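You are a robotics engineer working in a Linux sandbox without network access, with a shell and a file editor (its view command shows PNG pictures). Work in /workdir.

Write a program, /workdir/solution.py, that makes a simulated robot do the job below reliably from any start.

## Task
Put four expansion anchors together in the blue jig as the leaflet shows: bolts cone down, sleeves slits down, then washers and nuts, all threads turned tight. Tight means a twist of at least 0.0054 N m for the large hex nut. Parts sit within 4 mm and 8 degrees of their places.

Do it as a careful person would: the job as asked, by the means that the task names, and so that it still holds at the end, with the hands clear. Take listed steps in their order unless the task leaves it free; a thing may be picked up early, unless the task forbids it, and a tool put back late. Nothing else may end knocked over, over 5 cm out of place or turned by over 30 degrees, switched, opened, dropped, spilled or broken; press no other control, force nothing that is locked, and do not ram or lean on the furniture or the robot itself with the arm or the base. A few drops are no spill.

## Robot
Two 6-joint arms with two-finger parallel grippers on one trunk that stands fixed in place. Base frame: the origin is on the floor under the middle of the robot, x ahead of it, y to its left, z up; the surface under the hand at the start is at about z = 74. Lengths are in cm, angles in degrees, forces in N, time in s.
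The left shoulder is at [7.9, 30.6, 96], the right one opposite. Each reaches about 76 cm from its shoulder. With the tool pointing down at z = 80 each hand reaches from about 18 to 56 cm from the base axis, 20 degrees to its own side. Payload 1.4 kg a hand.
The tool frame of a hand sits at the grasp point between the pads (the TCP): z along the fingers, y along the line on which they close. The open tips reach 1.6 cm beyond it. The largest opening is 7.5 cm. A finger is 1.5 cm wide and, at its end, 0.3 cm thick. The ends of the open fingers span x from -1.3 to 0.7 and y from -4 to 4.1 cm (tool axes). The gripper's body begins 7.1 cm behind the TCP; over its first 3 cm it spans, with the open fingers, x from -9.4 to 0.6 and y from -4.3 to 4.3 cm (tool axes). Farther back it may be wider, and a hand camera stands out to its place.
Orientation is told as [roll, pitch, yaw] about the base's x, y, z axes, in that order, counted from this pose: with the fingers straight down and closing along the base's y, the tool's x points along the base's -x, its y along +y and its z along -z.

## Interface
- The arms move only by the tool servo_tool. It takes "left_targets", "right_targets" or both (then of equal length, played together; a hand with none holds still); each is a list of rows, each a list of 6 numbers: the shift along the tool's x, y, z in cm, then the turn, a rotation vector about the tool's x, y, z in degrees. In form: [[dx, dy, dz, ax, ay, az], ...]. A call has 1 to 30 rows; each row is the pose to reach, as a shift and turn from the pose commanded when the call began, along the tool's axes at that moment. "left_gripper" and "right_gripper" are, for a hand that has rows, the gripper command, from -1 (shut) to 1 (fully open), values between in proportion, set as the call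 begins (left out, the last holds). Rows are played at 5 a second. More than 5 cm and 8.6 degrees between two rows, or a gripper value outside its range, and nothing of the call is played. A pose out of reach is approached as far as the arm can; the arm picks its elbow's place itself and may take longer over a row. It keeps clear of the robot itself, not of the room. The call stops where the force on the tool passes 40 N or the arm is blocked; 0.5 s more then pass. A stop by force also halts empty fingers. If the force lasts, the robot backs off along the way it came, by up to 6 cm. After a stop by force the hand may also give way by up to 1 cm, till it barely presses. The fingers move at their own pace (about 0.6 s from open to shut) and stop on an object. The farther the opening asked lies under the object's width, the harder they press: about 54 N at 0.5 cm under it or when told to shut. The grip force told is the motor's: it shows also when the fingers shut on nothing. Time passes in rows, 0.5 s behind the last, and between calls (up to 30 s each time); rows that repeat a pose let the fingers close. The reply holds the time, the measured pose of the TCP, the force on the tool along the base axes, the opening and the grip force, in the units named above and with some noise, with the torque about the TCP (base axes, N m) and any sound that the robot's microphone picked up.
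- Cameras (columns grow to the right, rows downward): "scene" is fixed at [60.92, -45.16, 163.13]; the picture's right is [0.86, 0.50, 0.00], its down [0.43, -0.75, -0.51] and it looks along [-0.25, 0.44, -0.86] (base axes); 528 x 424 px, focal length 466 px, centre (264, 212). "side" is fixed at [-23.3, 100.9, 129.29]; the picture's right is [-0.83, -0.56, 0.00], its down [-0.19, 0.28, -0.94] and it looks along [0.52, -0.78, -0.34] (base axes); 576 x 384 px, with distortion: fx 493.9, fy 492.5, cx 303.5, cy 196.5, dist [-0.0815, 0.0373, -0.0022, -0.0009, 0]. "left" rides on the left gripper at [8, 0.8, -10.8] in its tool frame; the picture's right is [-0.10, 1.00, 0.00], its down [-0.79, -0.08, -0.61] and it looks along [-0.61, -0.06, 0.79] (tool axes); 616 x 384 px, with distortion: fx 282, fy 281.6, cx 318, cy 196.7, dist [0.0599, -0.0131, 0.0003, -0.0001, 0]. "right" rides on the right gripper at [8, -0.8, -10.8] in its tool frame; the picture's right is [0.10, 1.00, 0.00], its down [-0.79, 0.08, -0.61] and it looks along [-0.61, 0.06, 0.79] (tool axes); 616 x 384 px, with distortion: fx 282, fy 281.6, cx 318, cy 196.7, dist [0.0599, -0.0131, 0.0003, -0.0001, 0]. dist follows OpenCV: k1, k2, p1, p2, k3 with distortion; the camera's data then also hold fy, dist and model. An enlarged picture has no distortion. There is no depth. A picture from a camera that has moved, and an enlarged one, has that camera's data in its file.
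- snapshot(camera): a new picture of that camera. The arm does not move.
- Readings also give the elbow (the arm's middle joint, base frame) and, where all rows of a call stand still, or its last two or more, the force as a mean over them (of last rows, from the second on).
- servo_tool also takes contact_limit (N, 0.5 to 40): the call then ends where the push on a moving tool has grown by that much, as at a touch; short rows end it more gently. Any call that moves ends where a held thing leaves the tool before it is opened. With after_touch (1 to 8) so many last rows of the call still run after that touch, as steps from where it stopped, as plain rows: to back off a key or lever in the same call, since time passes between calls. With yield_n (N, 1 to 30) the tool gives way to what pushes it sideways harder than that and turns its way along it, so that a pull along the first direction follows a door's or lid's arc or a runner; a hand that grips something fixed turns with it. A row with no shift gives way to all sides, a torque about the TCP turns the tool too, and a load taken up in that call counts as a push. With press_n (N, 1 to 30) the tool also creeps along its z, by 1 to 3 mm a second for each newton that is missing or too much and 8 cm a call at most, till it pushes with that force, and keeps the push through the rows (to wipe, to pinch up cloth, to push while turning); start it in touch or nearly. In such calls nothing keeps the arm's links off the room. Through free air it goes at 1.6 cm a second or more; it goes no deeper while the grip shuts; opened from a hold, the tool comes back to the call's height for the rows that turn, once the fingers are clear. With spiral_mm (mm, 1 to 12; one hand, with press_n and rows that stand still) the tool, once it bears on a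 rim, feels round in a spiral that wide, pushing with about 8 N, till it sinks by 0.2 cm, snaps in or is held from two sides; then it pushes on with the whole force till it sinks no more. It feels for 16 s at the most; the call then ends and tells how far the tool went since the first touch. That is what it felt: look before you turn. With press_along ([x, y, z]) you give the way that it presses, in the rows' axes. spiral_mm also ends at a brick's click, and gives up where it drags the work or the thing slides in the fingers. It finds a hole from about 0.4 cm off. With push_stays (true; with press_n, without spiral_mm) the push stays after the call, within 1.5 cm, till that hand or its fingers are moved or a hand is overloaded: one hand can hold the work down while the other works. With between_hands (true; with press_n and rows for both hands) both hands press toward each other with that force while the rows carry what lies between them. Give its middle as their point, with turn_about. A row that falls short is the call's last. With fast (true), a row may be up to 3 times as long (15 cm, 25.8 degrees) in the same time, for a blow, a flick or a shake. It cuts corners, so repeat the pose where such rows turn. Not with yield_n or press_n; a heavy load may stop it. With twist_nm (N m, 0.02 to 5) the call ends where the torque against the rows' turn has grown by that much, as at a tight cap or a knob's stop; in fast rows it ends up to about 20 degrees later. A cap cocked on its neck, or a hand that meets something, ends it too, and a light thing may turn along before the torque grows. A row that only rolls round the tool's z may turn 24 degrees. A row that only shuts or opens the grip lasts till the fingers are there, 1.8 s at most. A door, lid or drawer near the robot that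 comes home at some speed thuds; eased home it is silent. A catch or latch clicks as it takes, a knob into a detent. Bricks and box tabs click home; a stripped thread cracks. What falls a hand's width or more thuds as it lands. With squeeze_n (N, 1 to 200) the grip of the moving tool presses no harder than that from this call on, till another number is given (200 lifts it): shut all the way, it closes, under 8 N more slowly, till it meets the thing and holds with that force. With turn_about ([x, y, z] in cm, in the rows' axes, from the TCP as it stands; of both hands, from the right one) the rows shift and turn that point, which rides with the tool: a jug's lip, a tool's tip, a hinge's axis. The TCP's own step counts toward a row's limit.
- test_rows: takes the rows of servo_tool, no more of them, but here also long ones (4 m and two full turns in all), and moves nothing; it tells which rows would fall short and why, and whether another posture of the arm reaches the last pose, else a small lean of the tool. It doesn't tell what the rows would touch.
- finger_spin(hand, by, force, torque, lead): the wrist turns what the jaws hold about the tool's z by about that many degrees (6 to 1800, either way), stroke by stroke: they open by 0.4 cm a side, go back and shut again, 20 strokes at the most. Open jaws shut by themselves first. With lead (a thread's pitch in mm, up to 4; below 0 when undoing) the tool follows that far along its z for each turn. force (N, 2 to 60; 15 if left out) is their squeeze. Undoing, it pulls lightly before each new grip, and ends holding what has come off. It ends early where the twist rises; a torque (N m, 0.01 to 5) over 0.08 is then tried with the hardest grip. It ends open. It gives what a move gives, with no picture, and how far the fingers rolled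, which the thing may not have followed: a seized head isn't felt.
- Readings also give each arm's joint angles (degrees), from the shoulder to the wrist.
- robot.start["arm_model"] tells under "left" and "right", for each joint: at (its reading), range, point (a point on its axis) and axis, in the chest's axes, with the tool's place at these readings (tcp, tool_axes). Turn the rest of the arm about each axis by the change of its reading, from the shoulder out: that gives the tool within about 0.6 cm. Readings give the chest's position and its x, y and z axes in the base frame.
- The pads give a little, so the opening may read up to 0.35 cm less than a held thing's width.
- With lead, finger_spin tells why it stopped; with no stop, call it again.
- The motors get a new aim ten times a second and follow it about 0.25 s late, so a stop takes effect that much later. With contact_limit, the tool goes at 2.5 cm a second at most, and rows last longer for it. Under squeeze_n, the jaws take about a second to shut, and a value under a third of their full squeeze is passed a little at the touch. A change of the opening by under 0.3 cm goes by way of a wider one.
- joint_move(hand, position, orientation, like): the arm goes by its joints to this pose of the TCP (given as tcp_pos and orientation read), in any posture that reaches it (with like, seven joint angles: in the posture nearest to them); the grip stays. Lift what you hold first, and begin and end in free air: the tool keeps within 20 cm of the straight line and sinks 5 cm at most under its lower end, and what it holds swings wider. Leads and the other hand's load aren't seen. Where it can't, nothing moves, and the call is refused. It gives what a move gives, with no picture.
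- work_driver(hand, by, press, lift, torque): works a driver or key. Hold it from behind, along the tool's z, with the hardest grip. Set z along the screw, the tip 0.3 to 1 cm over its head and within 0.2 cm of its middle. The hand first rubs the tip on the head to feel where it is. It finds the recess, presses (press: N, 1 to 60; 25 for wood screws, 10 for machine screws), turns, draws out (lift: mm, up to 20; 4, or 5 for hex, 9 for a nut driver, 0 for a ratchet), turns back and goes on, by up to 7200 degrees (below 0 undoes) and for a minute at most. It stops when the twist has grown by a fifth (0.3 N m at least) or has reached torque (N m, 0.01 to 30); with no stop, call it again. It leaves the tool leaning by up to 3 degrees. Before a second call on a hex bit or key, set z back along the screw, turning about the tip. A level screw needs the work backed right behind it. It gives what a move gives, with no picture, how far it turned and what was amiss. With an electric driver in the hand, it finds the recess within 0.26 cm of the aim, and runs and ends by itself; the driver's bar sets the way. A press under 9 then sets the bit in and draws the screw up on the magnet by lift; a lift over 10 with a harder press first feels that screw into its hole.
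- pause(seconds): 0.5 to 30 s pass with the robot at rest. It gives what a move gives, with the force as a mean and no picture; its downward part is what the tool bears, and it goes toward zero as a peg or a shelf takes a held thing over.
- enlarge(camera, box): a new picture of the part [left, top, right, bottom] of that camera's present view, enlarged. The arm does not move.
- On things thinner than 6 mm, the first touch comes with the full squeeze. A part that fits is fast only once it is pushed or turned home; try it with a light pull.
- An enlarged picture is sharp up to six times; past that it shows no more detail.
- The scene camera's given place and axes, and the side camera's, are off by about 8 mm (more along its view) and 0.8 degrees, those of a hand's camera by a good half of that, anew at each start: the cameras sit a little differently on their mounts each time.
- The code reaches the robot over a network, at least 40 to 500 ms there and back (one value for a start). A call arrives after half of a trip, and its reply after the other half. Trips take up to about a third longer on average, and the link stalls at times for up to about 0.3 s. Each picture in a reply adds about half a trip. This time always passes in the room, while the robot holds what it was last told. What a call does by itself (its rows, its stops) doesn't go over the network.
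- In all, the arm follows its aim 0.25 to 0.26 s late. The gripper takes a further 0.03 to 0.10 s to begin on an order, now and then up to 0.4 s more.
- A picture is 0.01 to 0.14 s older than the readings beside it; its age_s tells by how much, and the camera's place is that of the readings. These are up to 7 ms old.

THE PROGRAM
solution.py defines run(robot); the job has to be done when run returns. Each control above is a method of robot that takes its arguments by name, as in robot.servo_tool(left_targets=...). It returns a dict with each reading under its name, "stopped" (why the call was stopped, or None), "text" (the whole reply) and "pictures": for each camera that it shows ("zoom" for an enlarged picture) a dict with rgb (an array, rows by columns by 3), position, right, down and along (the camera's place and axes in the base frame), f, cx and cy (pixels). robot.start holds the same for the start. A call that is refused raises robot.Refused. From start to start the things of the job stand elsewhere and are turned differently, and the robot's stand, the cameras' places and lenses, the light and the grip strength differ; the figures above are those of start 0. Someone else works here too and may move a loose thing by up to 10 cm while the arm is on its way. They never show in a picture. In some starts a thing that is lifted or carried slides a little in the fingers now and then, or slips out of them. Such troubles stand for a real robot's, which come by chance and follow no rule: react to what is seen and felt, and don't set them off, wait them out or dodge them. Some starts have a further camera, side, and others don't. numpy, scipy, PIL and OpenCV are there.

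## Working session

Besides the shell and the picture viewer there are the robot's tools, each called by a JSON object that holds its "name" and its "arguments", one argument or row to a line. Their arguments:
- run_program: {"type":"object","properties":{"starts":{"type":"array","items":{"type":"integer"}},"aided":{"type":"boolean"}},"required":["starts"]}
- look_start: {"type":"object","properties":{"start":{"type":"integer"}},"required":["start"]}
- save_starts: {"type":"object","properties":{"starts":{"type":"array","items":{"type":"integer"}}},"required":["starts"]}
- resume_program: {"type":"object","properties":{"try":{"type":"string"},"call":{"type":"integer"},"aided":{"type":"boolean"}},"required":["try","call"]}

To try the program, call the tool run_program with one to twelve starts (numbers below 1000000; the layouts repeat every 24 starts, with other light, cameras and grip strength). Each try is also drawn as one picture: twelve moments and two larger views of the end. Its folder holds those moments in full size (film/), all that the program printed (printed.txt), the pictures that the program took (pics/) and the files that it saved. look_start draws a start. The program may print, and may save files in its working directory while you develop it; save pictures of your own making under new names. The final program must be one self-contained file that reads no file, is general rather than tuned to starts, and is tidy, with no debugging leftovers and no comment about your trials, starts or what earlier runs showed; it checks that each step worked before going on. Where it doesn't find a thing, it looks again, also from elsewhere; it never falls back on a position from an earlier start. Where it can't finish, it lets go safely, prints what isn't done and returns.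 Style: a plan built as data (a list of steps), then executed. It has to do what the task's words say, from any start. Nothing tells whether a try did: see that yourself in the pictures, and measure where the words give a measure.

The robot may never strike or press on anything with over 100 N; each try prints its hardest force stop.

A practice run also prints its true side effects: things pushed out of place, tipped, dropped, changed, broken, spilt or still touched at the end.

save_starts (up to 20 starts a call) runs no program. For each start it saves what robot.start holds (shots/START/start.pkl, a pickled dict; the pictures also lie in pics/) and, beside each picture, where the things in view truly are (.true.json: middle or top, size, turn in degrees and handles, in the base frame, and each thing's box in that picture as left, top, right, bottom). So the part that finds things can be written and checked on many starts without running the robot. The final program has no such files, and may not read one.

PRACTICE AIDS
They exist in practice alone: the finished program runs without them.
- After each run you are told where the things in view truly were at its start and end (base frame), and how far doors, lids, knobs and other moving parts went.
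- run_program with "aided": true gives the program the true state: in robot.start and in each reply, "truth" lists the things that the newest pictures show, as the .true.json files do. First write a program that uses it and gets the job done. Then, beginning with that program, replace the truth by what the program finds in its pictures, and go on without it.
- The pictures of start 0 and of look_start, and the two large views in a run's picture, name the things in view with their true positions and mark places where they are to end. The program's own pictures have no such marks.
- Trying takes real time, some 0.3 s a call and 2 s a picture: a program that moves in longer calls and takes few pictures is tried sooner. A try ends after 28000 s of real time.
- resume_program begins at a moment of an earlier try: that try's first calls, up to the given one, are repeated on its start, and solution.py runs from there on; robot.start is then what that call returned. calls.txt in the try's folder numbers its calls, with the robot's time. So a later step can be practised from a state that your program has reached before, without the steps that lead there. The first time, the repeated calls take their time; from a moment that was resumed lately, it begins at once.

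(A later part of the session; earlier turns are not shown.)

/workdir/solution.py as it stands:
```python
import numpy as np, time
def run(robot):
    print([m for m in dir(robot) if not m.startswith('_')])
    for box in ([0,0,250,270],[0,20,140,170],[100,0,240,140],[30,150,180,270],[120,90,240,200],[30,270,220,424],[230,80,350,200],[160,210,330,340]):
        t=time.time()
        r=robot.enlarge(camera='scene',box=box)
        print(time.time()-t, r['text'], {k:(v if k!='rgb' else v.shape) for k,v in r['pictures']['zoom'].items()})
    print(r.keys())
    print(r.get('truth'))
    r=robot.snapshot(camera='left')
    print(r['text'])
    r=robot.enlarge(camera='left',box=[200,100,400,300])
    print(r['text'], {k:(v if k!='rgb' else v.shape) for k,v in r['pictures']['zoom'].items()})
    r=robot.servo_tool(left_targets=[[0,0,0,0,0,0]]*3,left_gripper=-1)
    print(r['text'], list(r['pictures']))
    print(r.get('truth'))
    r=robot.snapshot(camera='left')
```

```bash
cd /workdir; ls -R runs/003_start8; cat runs/003_start8/printed.txt | cut -c1-700 | head -80; cat runs/003_start8/calls.txt
```

```text
runs/003_start8:
calls.txt
film
film.png
pics
printed.txt
solution.py

runs/003_start8/film:
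00_0s.png
01_0s.png
02_0s.png
03_6s.png
04_6s.png
05_6s.png
06_6s.png
07_6s.png
08_6s.png
09_8s.png
10_8s.png
11_8s.png

runs/003_start8/pics:
000_left.json
000_left.png
000_right.json
000_right.png
000_scene.json
000_scene.png
000_side.json
000_side.png
001_zoom.json
001_zoom.png
002_zoom.json
002_zoom.png
003_zoom.json
003_zoom.png
004_zoom.json
004_zoom.png
005_zoom.json
005_zoom.png
006_zoom.json
006_zoom.png
007_zoom.json
007_zoom.png
008_zoom.json
008_zoom.png
009_left.json
009_left.png
010_zoom.json
010_zoom.png
013_left.json
013_left.png
['Refused', 'start']
1.8306679725646973 1.57 times; it has an f, cx and cy of its own {'position': array([ 11.6 ,  76.46, 149.03]), 'right': array([-0.8604, -0.5096,  0.    ]), 'down': array([-0.3626,  0.6122, -0.7027]), 'along': array([ 0.3581, -0.6046, -0.7115]), 'f': 846.4, 'cx': 414.6, 'cy': 332.9, 'age_s': 0.024, 'rgb': (424, 528, 3)}
1.5977561473846436 2.83 times; it has an f, cx and cy of its own {'position': array([ 11.6 ,  76.46, 149.03]), 'right': array([-0.8604, -0.5096,  0.    ]), 'down': array([-0.3626,  0.6122, -0.7027]), 'along': array([ 0.3581, -0.6046, -0.7115]), 'f': 1523.4, 'cx': 746.2, 'cy': 542.7, 'age_s': 0.029, 'rgb': (424, 528, 3)}
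1.4939982891082764 3.03 times; it has an f, cx and cy of its own {'position': array([ 11.6 ,  76.46, 149.03]), 'right': array([-0.8604, -0.5096,  0.    ]), 'down': array([-0.3626,  0.6122, -0.7027]), 'along': array([ 0.3581, -0.6046, -0.7115]), 'f': 1632.3, 'cx': 548.7, 'cy': 642.1, 'age_s': 0.033, 'rgb': (424, 528, 3)}
1.3552932739257812 3.52 times; it has an f, cx and cy of its own {'position': array([ 11.6 ,  76.46, 149.03]), 'right': array([-0.8604, -0.5096,  0.    ]), 'down': array([-0.3626,  0.6122, -0.7027]), 'along': array([ 0.3581, -0.6046, -0.7115]), 'f': 1897.1, 'cx': 823.7, 'cy': 219.0, 'age_s': 0.038, 'rgb': (424, 528, 3)}
1.2162156105041504 3.85 times; it has an f, cx and cy of its own {'position': array([ 11.6 ,  76.46, 149.03]), 'right': array([-0.8604, -0.5096,  0.    ]), 'down': array([-0.3626,  0.6122, -0.7027]), 'along': array([ 0.3581, -0.6046, -0.7115]), 'f': 2077.4, 'cx': 587.8, 'cy': 470.3, 'age_s': 0.053, 'rgb': (424, 528, 3)}
1.4046857357025146 2.75 times; it has an f, cx and cy of its own {'position': array([ 11.6 ,  76.46, 149.03]), 'right': array([-0.8604, -0.5096,  0.    ]), 'down': array([-0.3626,  0.6122, -0.7027]), 'along': array([ 0.3581, -0.6046, -0.7115]), 'f': 1483.9, 'cx': 646.7, 'cy': -159.7, 'age_s': 0.048, 'rgb': (424, 528, 3)}
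1.4500787258148193 3.53 times; it has an f, cx and cy of its own {'position': array([ 11.6 ,  76.46, 149.03]), 'right': array([-0.8604, -0.5096,  0.    ]), 'down': array([-0.3626,  0.6122, -0.7027]), 'along': array([ 0.3581, -0.6046, -0.7115]), 'f': 1904.3, 'cx': 172.1, 'cy': 466.4, 'age_s': 0.053, 'rgb': (424, 528, 3)}
1.1779897212982178 3.11 times; it has an f, cx and cy of its own {'position': array([ 11.6 ,  76.46, 149.03]), 'right': array([-0.8604, -0.5096,  0.    ]), 'down': array([-0.3626,  0.6122, -0.7027]), 'along': array([ 0.3581, -0.6046, -0.7115]), 'f': 1673.9, 'cx': 323.0, 'cy': 16.3, 'age_s': 0.024, 'rgb': (424, 528, 3)}
dict_keys(['stopped', 'text', '3.11 times; it has an f, cx and cy of its own', 'truth', 'pictures'])
[{'name': 'blue anchor jig', 'centre': [42.7, 29.9, 75.7], 'size': [26.0, 5.0, 3.4], 'yaw': 170.0, 'tilt': 0, 'foot_top_z': [74.0, 77.4]}, {'name': 'large cone bolt', 'centre': [44.1, 49.0, 76.0], 'size': [1.6, 1.6, 9.0], 'yaw': 0.0, 'tilt': 90, 'foot_top_z': [75.1, 76.9]}, {'name': 'long slit sleeve', 'centre': [56.3, 0.3, 77.7], 'size': [1.6, 1.6, 6.6], 'yaw': -85.0, 'tilt': 0, 'foot_top_z': [74.4, 81.0]}, {'name': 'large washer', 'centre': [50.4, -0.3, 75.4], 'size': [2.4, 2.3, 0.2], 'yaw': -85.0, 'tilt': 0, 'foot_top_z': [75.3, 75.5]}, {'name': 'large cone bolt', 'centre': [48.7, 49.0, 76.0], 'size': [1.6, 1.6, 9.0], 'yaw': -180.0, 'tilt': 90, 'foot_top_z': [75.1, 76.9]}, {'name': 'long 
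taken
1.94 times; it has an f, cx and cy of its own {'position': array([ 21.61,  16.29, 110.66]), 'right': array([ 0.095 ,  0.9954, -0.0047]), 'down': array([ 0.7891, -0.0724,  0.61  ]), 'along': array([ 0.6069, -0.0617, -0.7924]), 'f': 546.1, 'cx': 342.1, 'cy': 186.2, 'age_s': 0.024, 'rgb': (385, 616, 3)}
time: 7.2
left_tcp_pos: [29.59, 15.59, 99.96]
left_orientation: [-0.1, 0.1, 0.2]
left_ft_force: [0.2, 0.1, -0.2]
left_mean force: [-0.05, 0.11, -0.19]
left_ft_torque: [0.02, -0.02, -0.02]
left_finger_gap: 0.02
left_gripper_force: 30.9
left_joint angles: [27.1, 9.5, 0.0, 89.9, 80.7, 89.8, 27.3]
left_elbow: [11.48, 27.15, 122.03]
right_tcp_pos: [30.86, -12.48, 96.96]
right_orientation: [0.1, 0.3, 0.1]
right_ft_force: [0.7, 1.3, -0.6]
right_mean force: [0.26, 0.18, 0.06]
right_ft_torque: [-0.01, 0.01, -0.01]
right_finger_gap: 7.52
right_gripper_force: 0.0
right_joint angles: [30.8, 15.3, 0.0, 89.6, 75.3, 89.8, 30.7]
right_elbow: [13.88, -25.51, 121.34]
left joints allow a turn about the tool's z of: [150.0, -90.0]
chest position: [0.01, 0.0, 96.0]
chest axes: [[1.0, 0.0, 0.0], [0.0, 1.0, 0.0], [0.0, 0.0, 1.0]] []
[{'name': 'blue anchor jig', 'centre': [42.7, 29.9, 75.7], 'size': [26.0, 5.0, 3.4], 'yaw': 170.0, 'tilt': 0, 'foot_top_z': [74.0, 77.4]}, {'name': 'large cone bolt', 'centre': [44.1, 49.0, 76.0], 'size': [1.6, 1.6, 9.0], 'yaw': 0.0, 'tilt': 90, 'foot_top_z': [75.1, 76.9]}, {'name': 'long slit sleeve', 'centre': [56.3, 0.3, 77.7], 'size': [1.6, 1.6, 6.6], 'yaw': -85.0, 'tilt': 0, 'foot_top_z': [74.4, 81.0]}, {'name': 'large washer', 'centre': [50.4, -0.3, 75.4], 'size': [2.4, 2.3, 0.2], 'yaw': -85.0, 'tilt': 0, 'foot_top_z': [75.3, 75.5]}, {'name': 'large cone bolt', 'centre': [48.7, 49.0, 76.0], 'size': [1.6, 1.6, 9.0], 'yaw': -180.0, 'tilt': 90, 'foot_top_z': [75.1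, 76.9]}, {'name': 'long 
1 0.3 s enlarge
2 0.8 s enlarge
3 1.4 s enlarge
4 1.9 s enlarge
5 2.4 s enlarge
6 3.0 s enlarge
7 3.5 s enlarge
8 4.0 s enlarge
9 4.6 s snapshot
10 5.2 s enlarge
11 7.2 s servo_tool
12 7.6 s snapshot
```

```bash
cd /workdir; cat > dev/mont.py <<'E'
import sys,math
from PIL import Image, ImageDraw
out=sys.argv[1]; cols=int(sys.argv[2]); fs=sys.argv[3:]
ims=[Image.open(f).convert('RGB') for f in fs]
w=max(i.width for i in ims); h=max(i.height for i in ims)
rows=math.ceil(len(ims)/cols)
M=Image.new('RGB',(w*cols,h*rows))
for k,i in enumerate(ims):
    ImageDraw.Draw(i).text((3,3),fs[k].split('/')[-1],fill=(255,255,0))
    M.paste(i,(k%cols*w,k//cols*h))
if M.width>2000: M=M.resize((2000,int(M.height*2000/M.width)),Image.LANCZOS)
M.save(out)
E
P=runs/003_start8/pics; python3 dev/mont.py dev/m.png 3 $P/00[1-8]_zoom.png $P/010_zoom.png $P/009_left.png $P/013_left.png
```

```text
(no output)
```

View /workdir/dev/m.png

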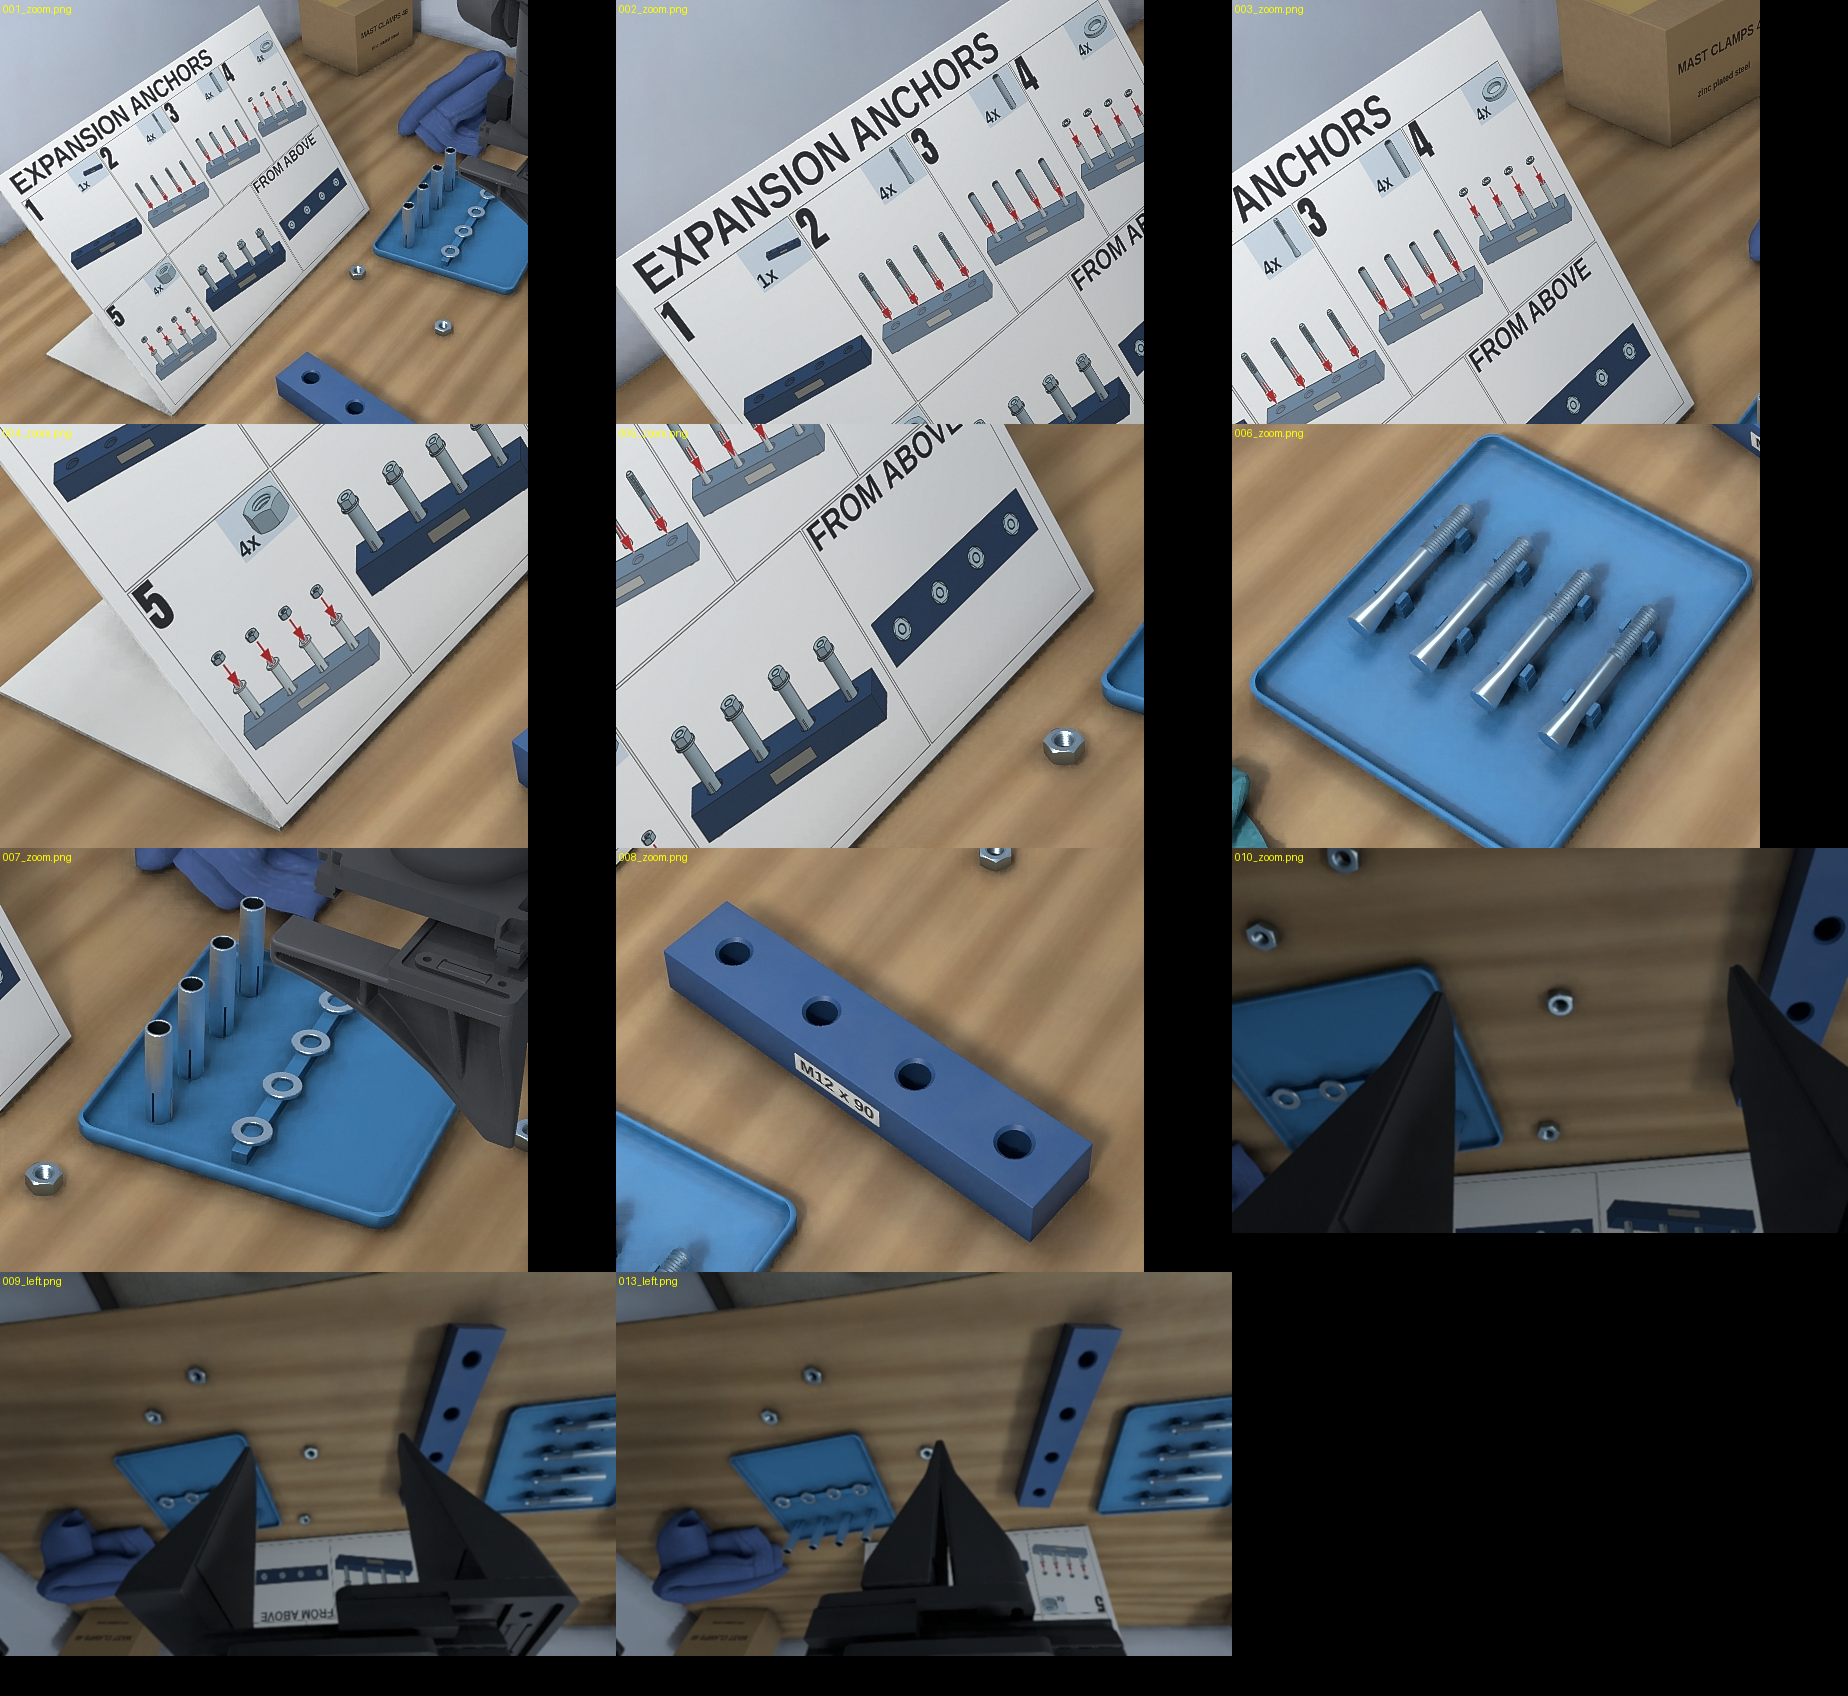

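```bash
cd /workdir; cat > dev/base.py <<'E'
import numpy as np, time, pickle, math
from scipy.spatial.transform import Rotation as Rot
R0=np.diag([-1.,1.,-1.])
def rot_of(o): return Rot.from_euler('xyz',o,degrees=True).as_matrix()@R0
def ori_of(R): return Rot.from_matrix(R@R0).as_euler('xyz',degrees=True)
def rv(v): return Rot.from_rotvec(np.asarray(v,float),degrees=True).as_matrix()
def vr(R): return Rot.from_matrix(R).as_rotvec(degrees=True)
LOG=[]
class H:
    def __init__(s,robot,side):
        s.r=robot; s.side=side; s.last=robot.start
        s.cp=s.p().copy(); s.cR=s.R().copy()
    def p(s): return np.array(s.last[s.side+'_tcp_pos'])
    def R(s): return rot_of(s.last[s.side+'_orientation'])
    def q(s): return np.array(s.last[s.side+'_joint angles'])
    def F(s): return np.array(s.last[s.side+'_ft_force'])
    def play(s,poses,grip=None,**kw):
        rows=[list(s.cR.T@(p-s.cp))+list(vr(s.cR.T@R)) for p,R in poses]
        a={s.side+'_targets':[[float(x) for x in r] for r in rows]}
        if grip is not None: a[s.side+'_gripper']=grip
        r=s.r.servo_tool(**a,**kw)
        s.last=r; s.cp,s.cR=np.array(poses[-1][0],float),poses[-1][1].copy()
        LOG.append(dict(side=s.side,cp=s.cp.copy(),cR=s.cR.copy(),r=r,n=len(rows)))
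        return r
    def go(s,p,R=None,hold=1,step=3.,**kw):
        p=np.array(p,float); R=s.cR if R is None else R
        w=vr(s.cR.T@R); n=max(1,int(math.ceil(max(np.linalg.norm(p-s.cp)/step,np.linalg.norm(w)/7.))))
        ps=[(s.cp+(p-s.cp)*k/n,s.cR@rv(w*k/n)) for k in range(1,n+1)]+[(p,R)]*hold
        while len(ps)>30:
            s.play(ps[:30],**kw); ps=ps[30:]
        return s.play(ps,**kw)
    def show(s,tag=''):
        print(f"{tag:10s} t={s.last['time']:.1f} cmd",np.round(s.cp,2),'err mm',np.round(10*(s.p()-s.cp),1),'deg',np.round(vr(s.R()@s.cR.T),1),'q',s.q(),'F',s.F(),'gap',s.last[s.side+'_finger_gap'],s.last['stopped'] or '')
def save(): pickle.dump(LOG,open('log.pkl','wb'))
E
cat dev/base.py > solution.py; cat >> solution.py <<'E'
def run(robot):
    L=H(robot,'left')
    L.go([35,15,88],R0); L.show('go')
    L.go(L.cp,hold=4); L.show('hold')
    L.last=robot.pause(seconds=5); L.show('pause')
    for ax in range(3):
        for sg,n in ((1,10),(-1,20),(1,10)):
            for i in range(n):
                d=np.zeros(3); d[ax]=sg*0.1
                L.go(L.cp+d,hold=0); L.show('xyz'[ax]+str(sg))
    save()
E
```

```text
(no output)
```

{"name": "run_program", "arguments": {
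  "starts": [0]
}}

```text
start 0: the program ran to its end; ended at 130 s after 123 calls; force stops 0; side effects: none; picture: runs/004_start0/film.png
truly, at the start (base frame, cm): blue anchor jig middle [38.5, 7.4, 75.7], turned 14.0 degrees; large cone bolt middle [40.1, 31.3, 76.0], turned 4.0 degrees; long slit sleeve middle [51.8, -16.1, 77.7], turned -90.0 degrees; large washer middle [45.8, -16.1, 75.4], turned -90.0 degrees; large cone bolt middle [44.6, 31.6, 76.0], turned -176.0 degrees; long slit sleeve middle [51.8, -20.7, 77.7], turned -70.0 degrees; large washer middle [45.8, -20.7, 75.4], turned -90.0 degrees; large cone bolt middle [48.9, 31.9, 76.0], turned 4.0 degrees; long slit sleeve middle [51.8, -25.3, 77.7], turned -50.0 degrees; large washer middle [45.8, -25.3, 75.4], turned -90.0 degrees; large cone bolt middle [53.3, 32.2, 76.0], turned 4.0 degrees; long slit sleeve middle [51.8, -29.9, 77.7], turned -30.0 degrees; large washer middle [45.8, -29.9, 75.4], turned -90.0 degrees; large hex nut middle [43.3, -36.4, 74.5], turned -78.0 degrees; large hex nut middle [35.8, -8.5, 74.5], turned 117.0 degrees; large hex nut middle [34.5, -28.7, 74.5], turned -110.0 degrees
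truly, at the end (base frame, cm): blue anchor jig middle [38.5, 7.4, 75.7], turned 14.0 degrees; large cone bolt middle [40.1, 31.3, 76.0], turned 4.0 degrees; long slit sleeve middle [51.8, -16.1, 77.7], turned -90.0 degrees; large washer middle [45.8, -16.1, 75.4], turned -90.0 degrees; large cone bolt middle [44.6, 31.6, 76.0], turned -176.0 degrees; long slit sleeve middle [51.8, -20.7, 77.7], turned -70.0 degrees; large washer middle [45.8, -20.7, 75.4], turned -90.0 degrees; large cone bolt middle [48.9, 31.9, 76.0], turned 4.0 degrees; long slit sleeve middle [51.8, -25.3, 77.7], turned -50.0 degrees; large washer middle [45.8, -25.3, 75.4], turned -90.0 degrees; large cone bolt middle [53.3, 32.2, 76.0], turned 4.0 degrees; long slit sleeve middle [51.8, -29.9, 77.7], turned -30.0 degrees; large washer middle [45.8, -29.9, 75.4], turned -90.0 degrees; large hex nut middle [43.3, -36.4, 74.5], turned -78.0 degrees; large hex nut middle [35.8, -8.5, 74.5], turned 117.0 degrees; large hex nut middle [34.5, -28.7, 74.5], turned -110.0 degrees
.  99.3 56.6 89.9 24.3] F [0.5 0.1 0.2] gap 7.51 
z-1        t=114.6 cmd [35.  15.  87.5] err mm [-0.6 -1.   2.4] deg [-0.3 -0.3 -0. ] q [24.3 23.8  0.  99.4 56.4 89.9 24.3] F [0.  0.  0.5] gap 7.51 
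z-1        t=115.7 cmd [35.  15.  87.4] err mm [-0.6 -0.6  1.5] deg [-0.2 -0.1 -0. ] q [24.2 24.   0.  99.5 56.3 89.9 24.2] F [-0.2  0.9 -0.4] gap 7.51 
z-1        t=116.6 cmd [35.  15.  87.3] err mm [-1.2 -0.7  1.1] deg [-0.2 -0.2 -0. ] q [24.3 24.   0.  99.8 55.9 89.9 24.3] F [ 0.8  0.2 -0.3] gap 7.51 
z-1        t=117.6 cmd [35.  15.  87.2] err mm [-1.3 -0.5  1.5] deg [-0.2  0.   0. ] q [24.3 24.2  0.  99.8 55.9 89.9 24.3] F [-1.2  0.3 -0.3] gap 7.51 
z-1        t=118.6 cmd [35.  15.  87.1] err mm [-0.8 -1.3  2.1] deg [-0.2 -0.2 -0.1] q [24.4 24.2  0.  99.8 55.7 89.9 24.3] F [ 0.7 -0.4  1.3] gap 7.51 
z-1        t=119.6 cmd [35. 15. 87.] err mm [-0.8 -0.6  2.3] deg [-0.2 -0.2 -0. ] q [ 24.3  24.2   0.  100.   55.5  89.9  24.2] F [-0.2 -0.4  0.8] gap 7.51 
z1         t=120.6 cmd [35.  15.  87.1] err mm [-0.9 -0.3  1.5] deg [-0.2 -0.2 -0. ] q [ 24.2  24.2   0.  100.   55.6  89.9  24.2] F [-0.5 -1.  -0.7] gap 7.51 
z1         t=121.5 cmd [35.  15.  87.2] err mm [-1.4 -0.6  0.6] deg [-0.2 -0.1 -0. ] q [24.3 24.2  0.  99.9 55.7 89.9 24.3] F [-0.3  1.  -0.6] gap 7.51 
z1         t=122.5 cmd [35.  15.  87.3] err mm [-1.2 -0.5 -0.4] deg [-0.2 -0.1 -0. ] q [24.3 24.2  0.  99.9 55.7 89.9 24.3] F [ 0.4 -0.3 -0.1] gap 7.51 
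z1         t=123.5 cmd [35.  15.  87.4] err mm [-0.8 -0.9 -0.7] deg [-0.2 -0.1 -0. ] q [24.3 24.2  0.  99.8 55.9 89.9 24.3] F [-0.8  0.2  0.1] gap 7.51 
z1         t=124.5 cmd [35.  15.  87.5] err mm [-0.8 -0.8 -0.5] deg [-0.2  0.   0. ] q [24.3 24.2  0.  99.5 56.3 89.9 24.3] F [-0.1 -0.6 -0.7] gap 7.51 
z1         t=125.5 cmd [35.  15.  87.6] err mm [-0.5 -1.  -0.9] deg [-0.1  0.  -0.1] q [24.3 24.2  0.  99.3 56.4 89.9 24.3] F [ 0.7 -0.1 -1.3] gap 7.51 
z1         t=126.5 cmd [35.  15.  87.7] err mm [-0.1 -0.6 -1. ] deg [-0.2  0.   0. ] q [24.2 24.2  0.  99.1 56.6 89.9 24.2] F [-1.4 -0.2 -0.3] gap 7.51 
z1         t=127.5 cmd [35.  15.  87.8] err mm [-0.4 -0.9 -1.9] deg [-0.1  0.   0. ] q [24.3 24.2  0.  99.1 56.7 89.9 24.3] F [-1.1 -0.3 -1.3] gap 7.51 
z1         t=128.4 cmd [35.  15.  87.9] err mm [-0.9 -0.2 -2.4] deg [-0.1  0.1  0. ] q [24.2 24.2  0.  99.  56.9 89.9 24.2] F [ 0.3  0.1 -0.4] gap 7.51 
z1         t=129.4 cmd [35. 15. 88.] err mm [-0.8 -0.3 -2.4] deg [0.  0.2 0. ] q [24.2 24.2  0.  98.9 57.1 89.9 24.2] F [-0.2  0.2 -0.2] gap 7.51
```

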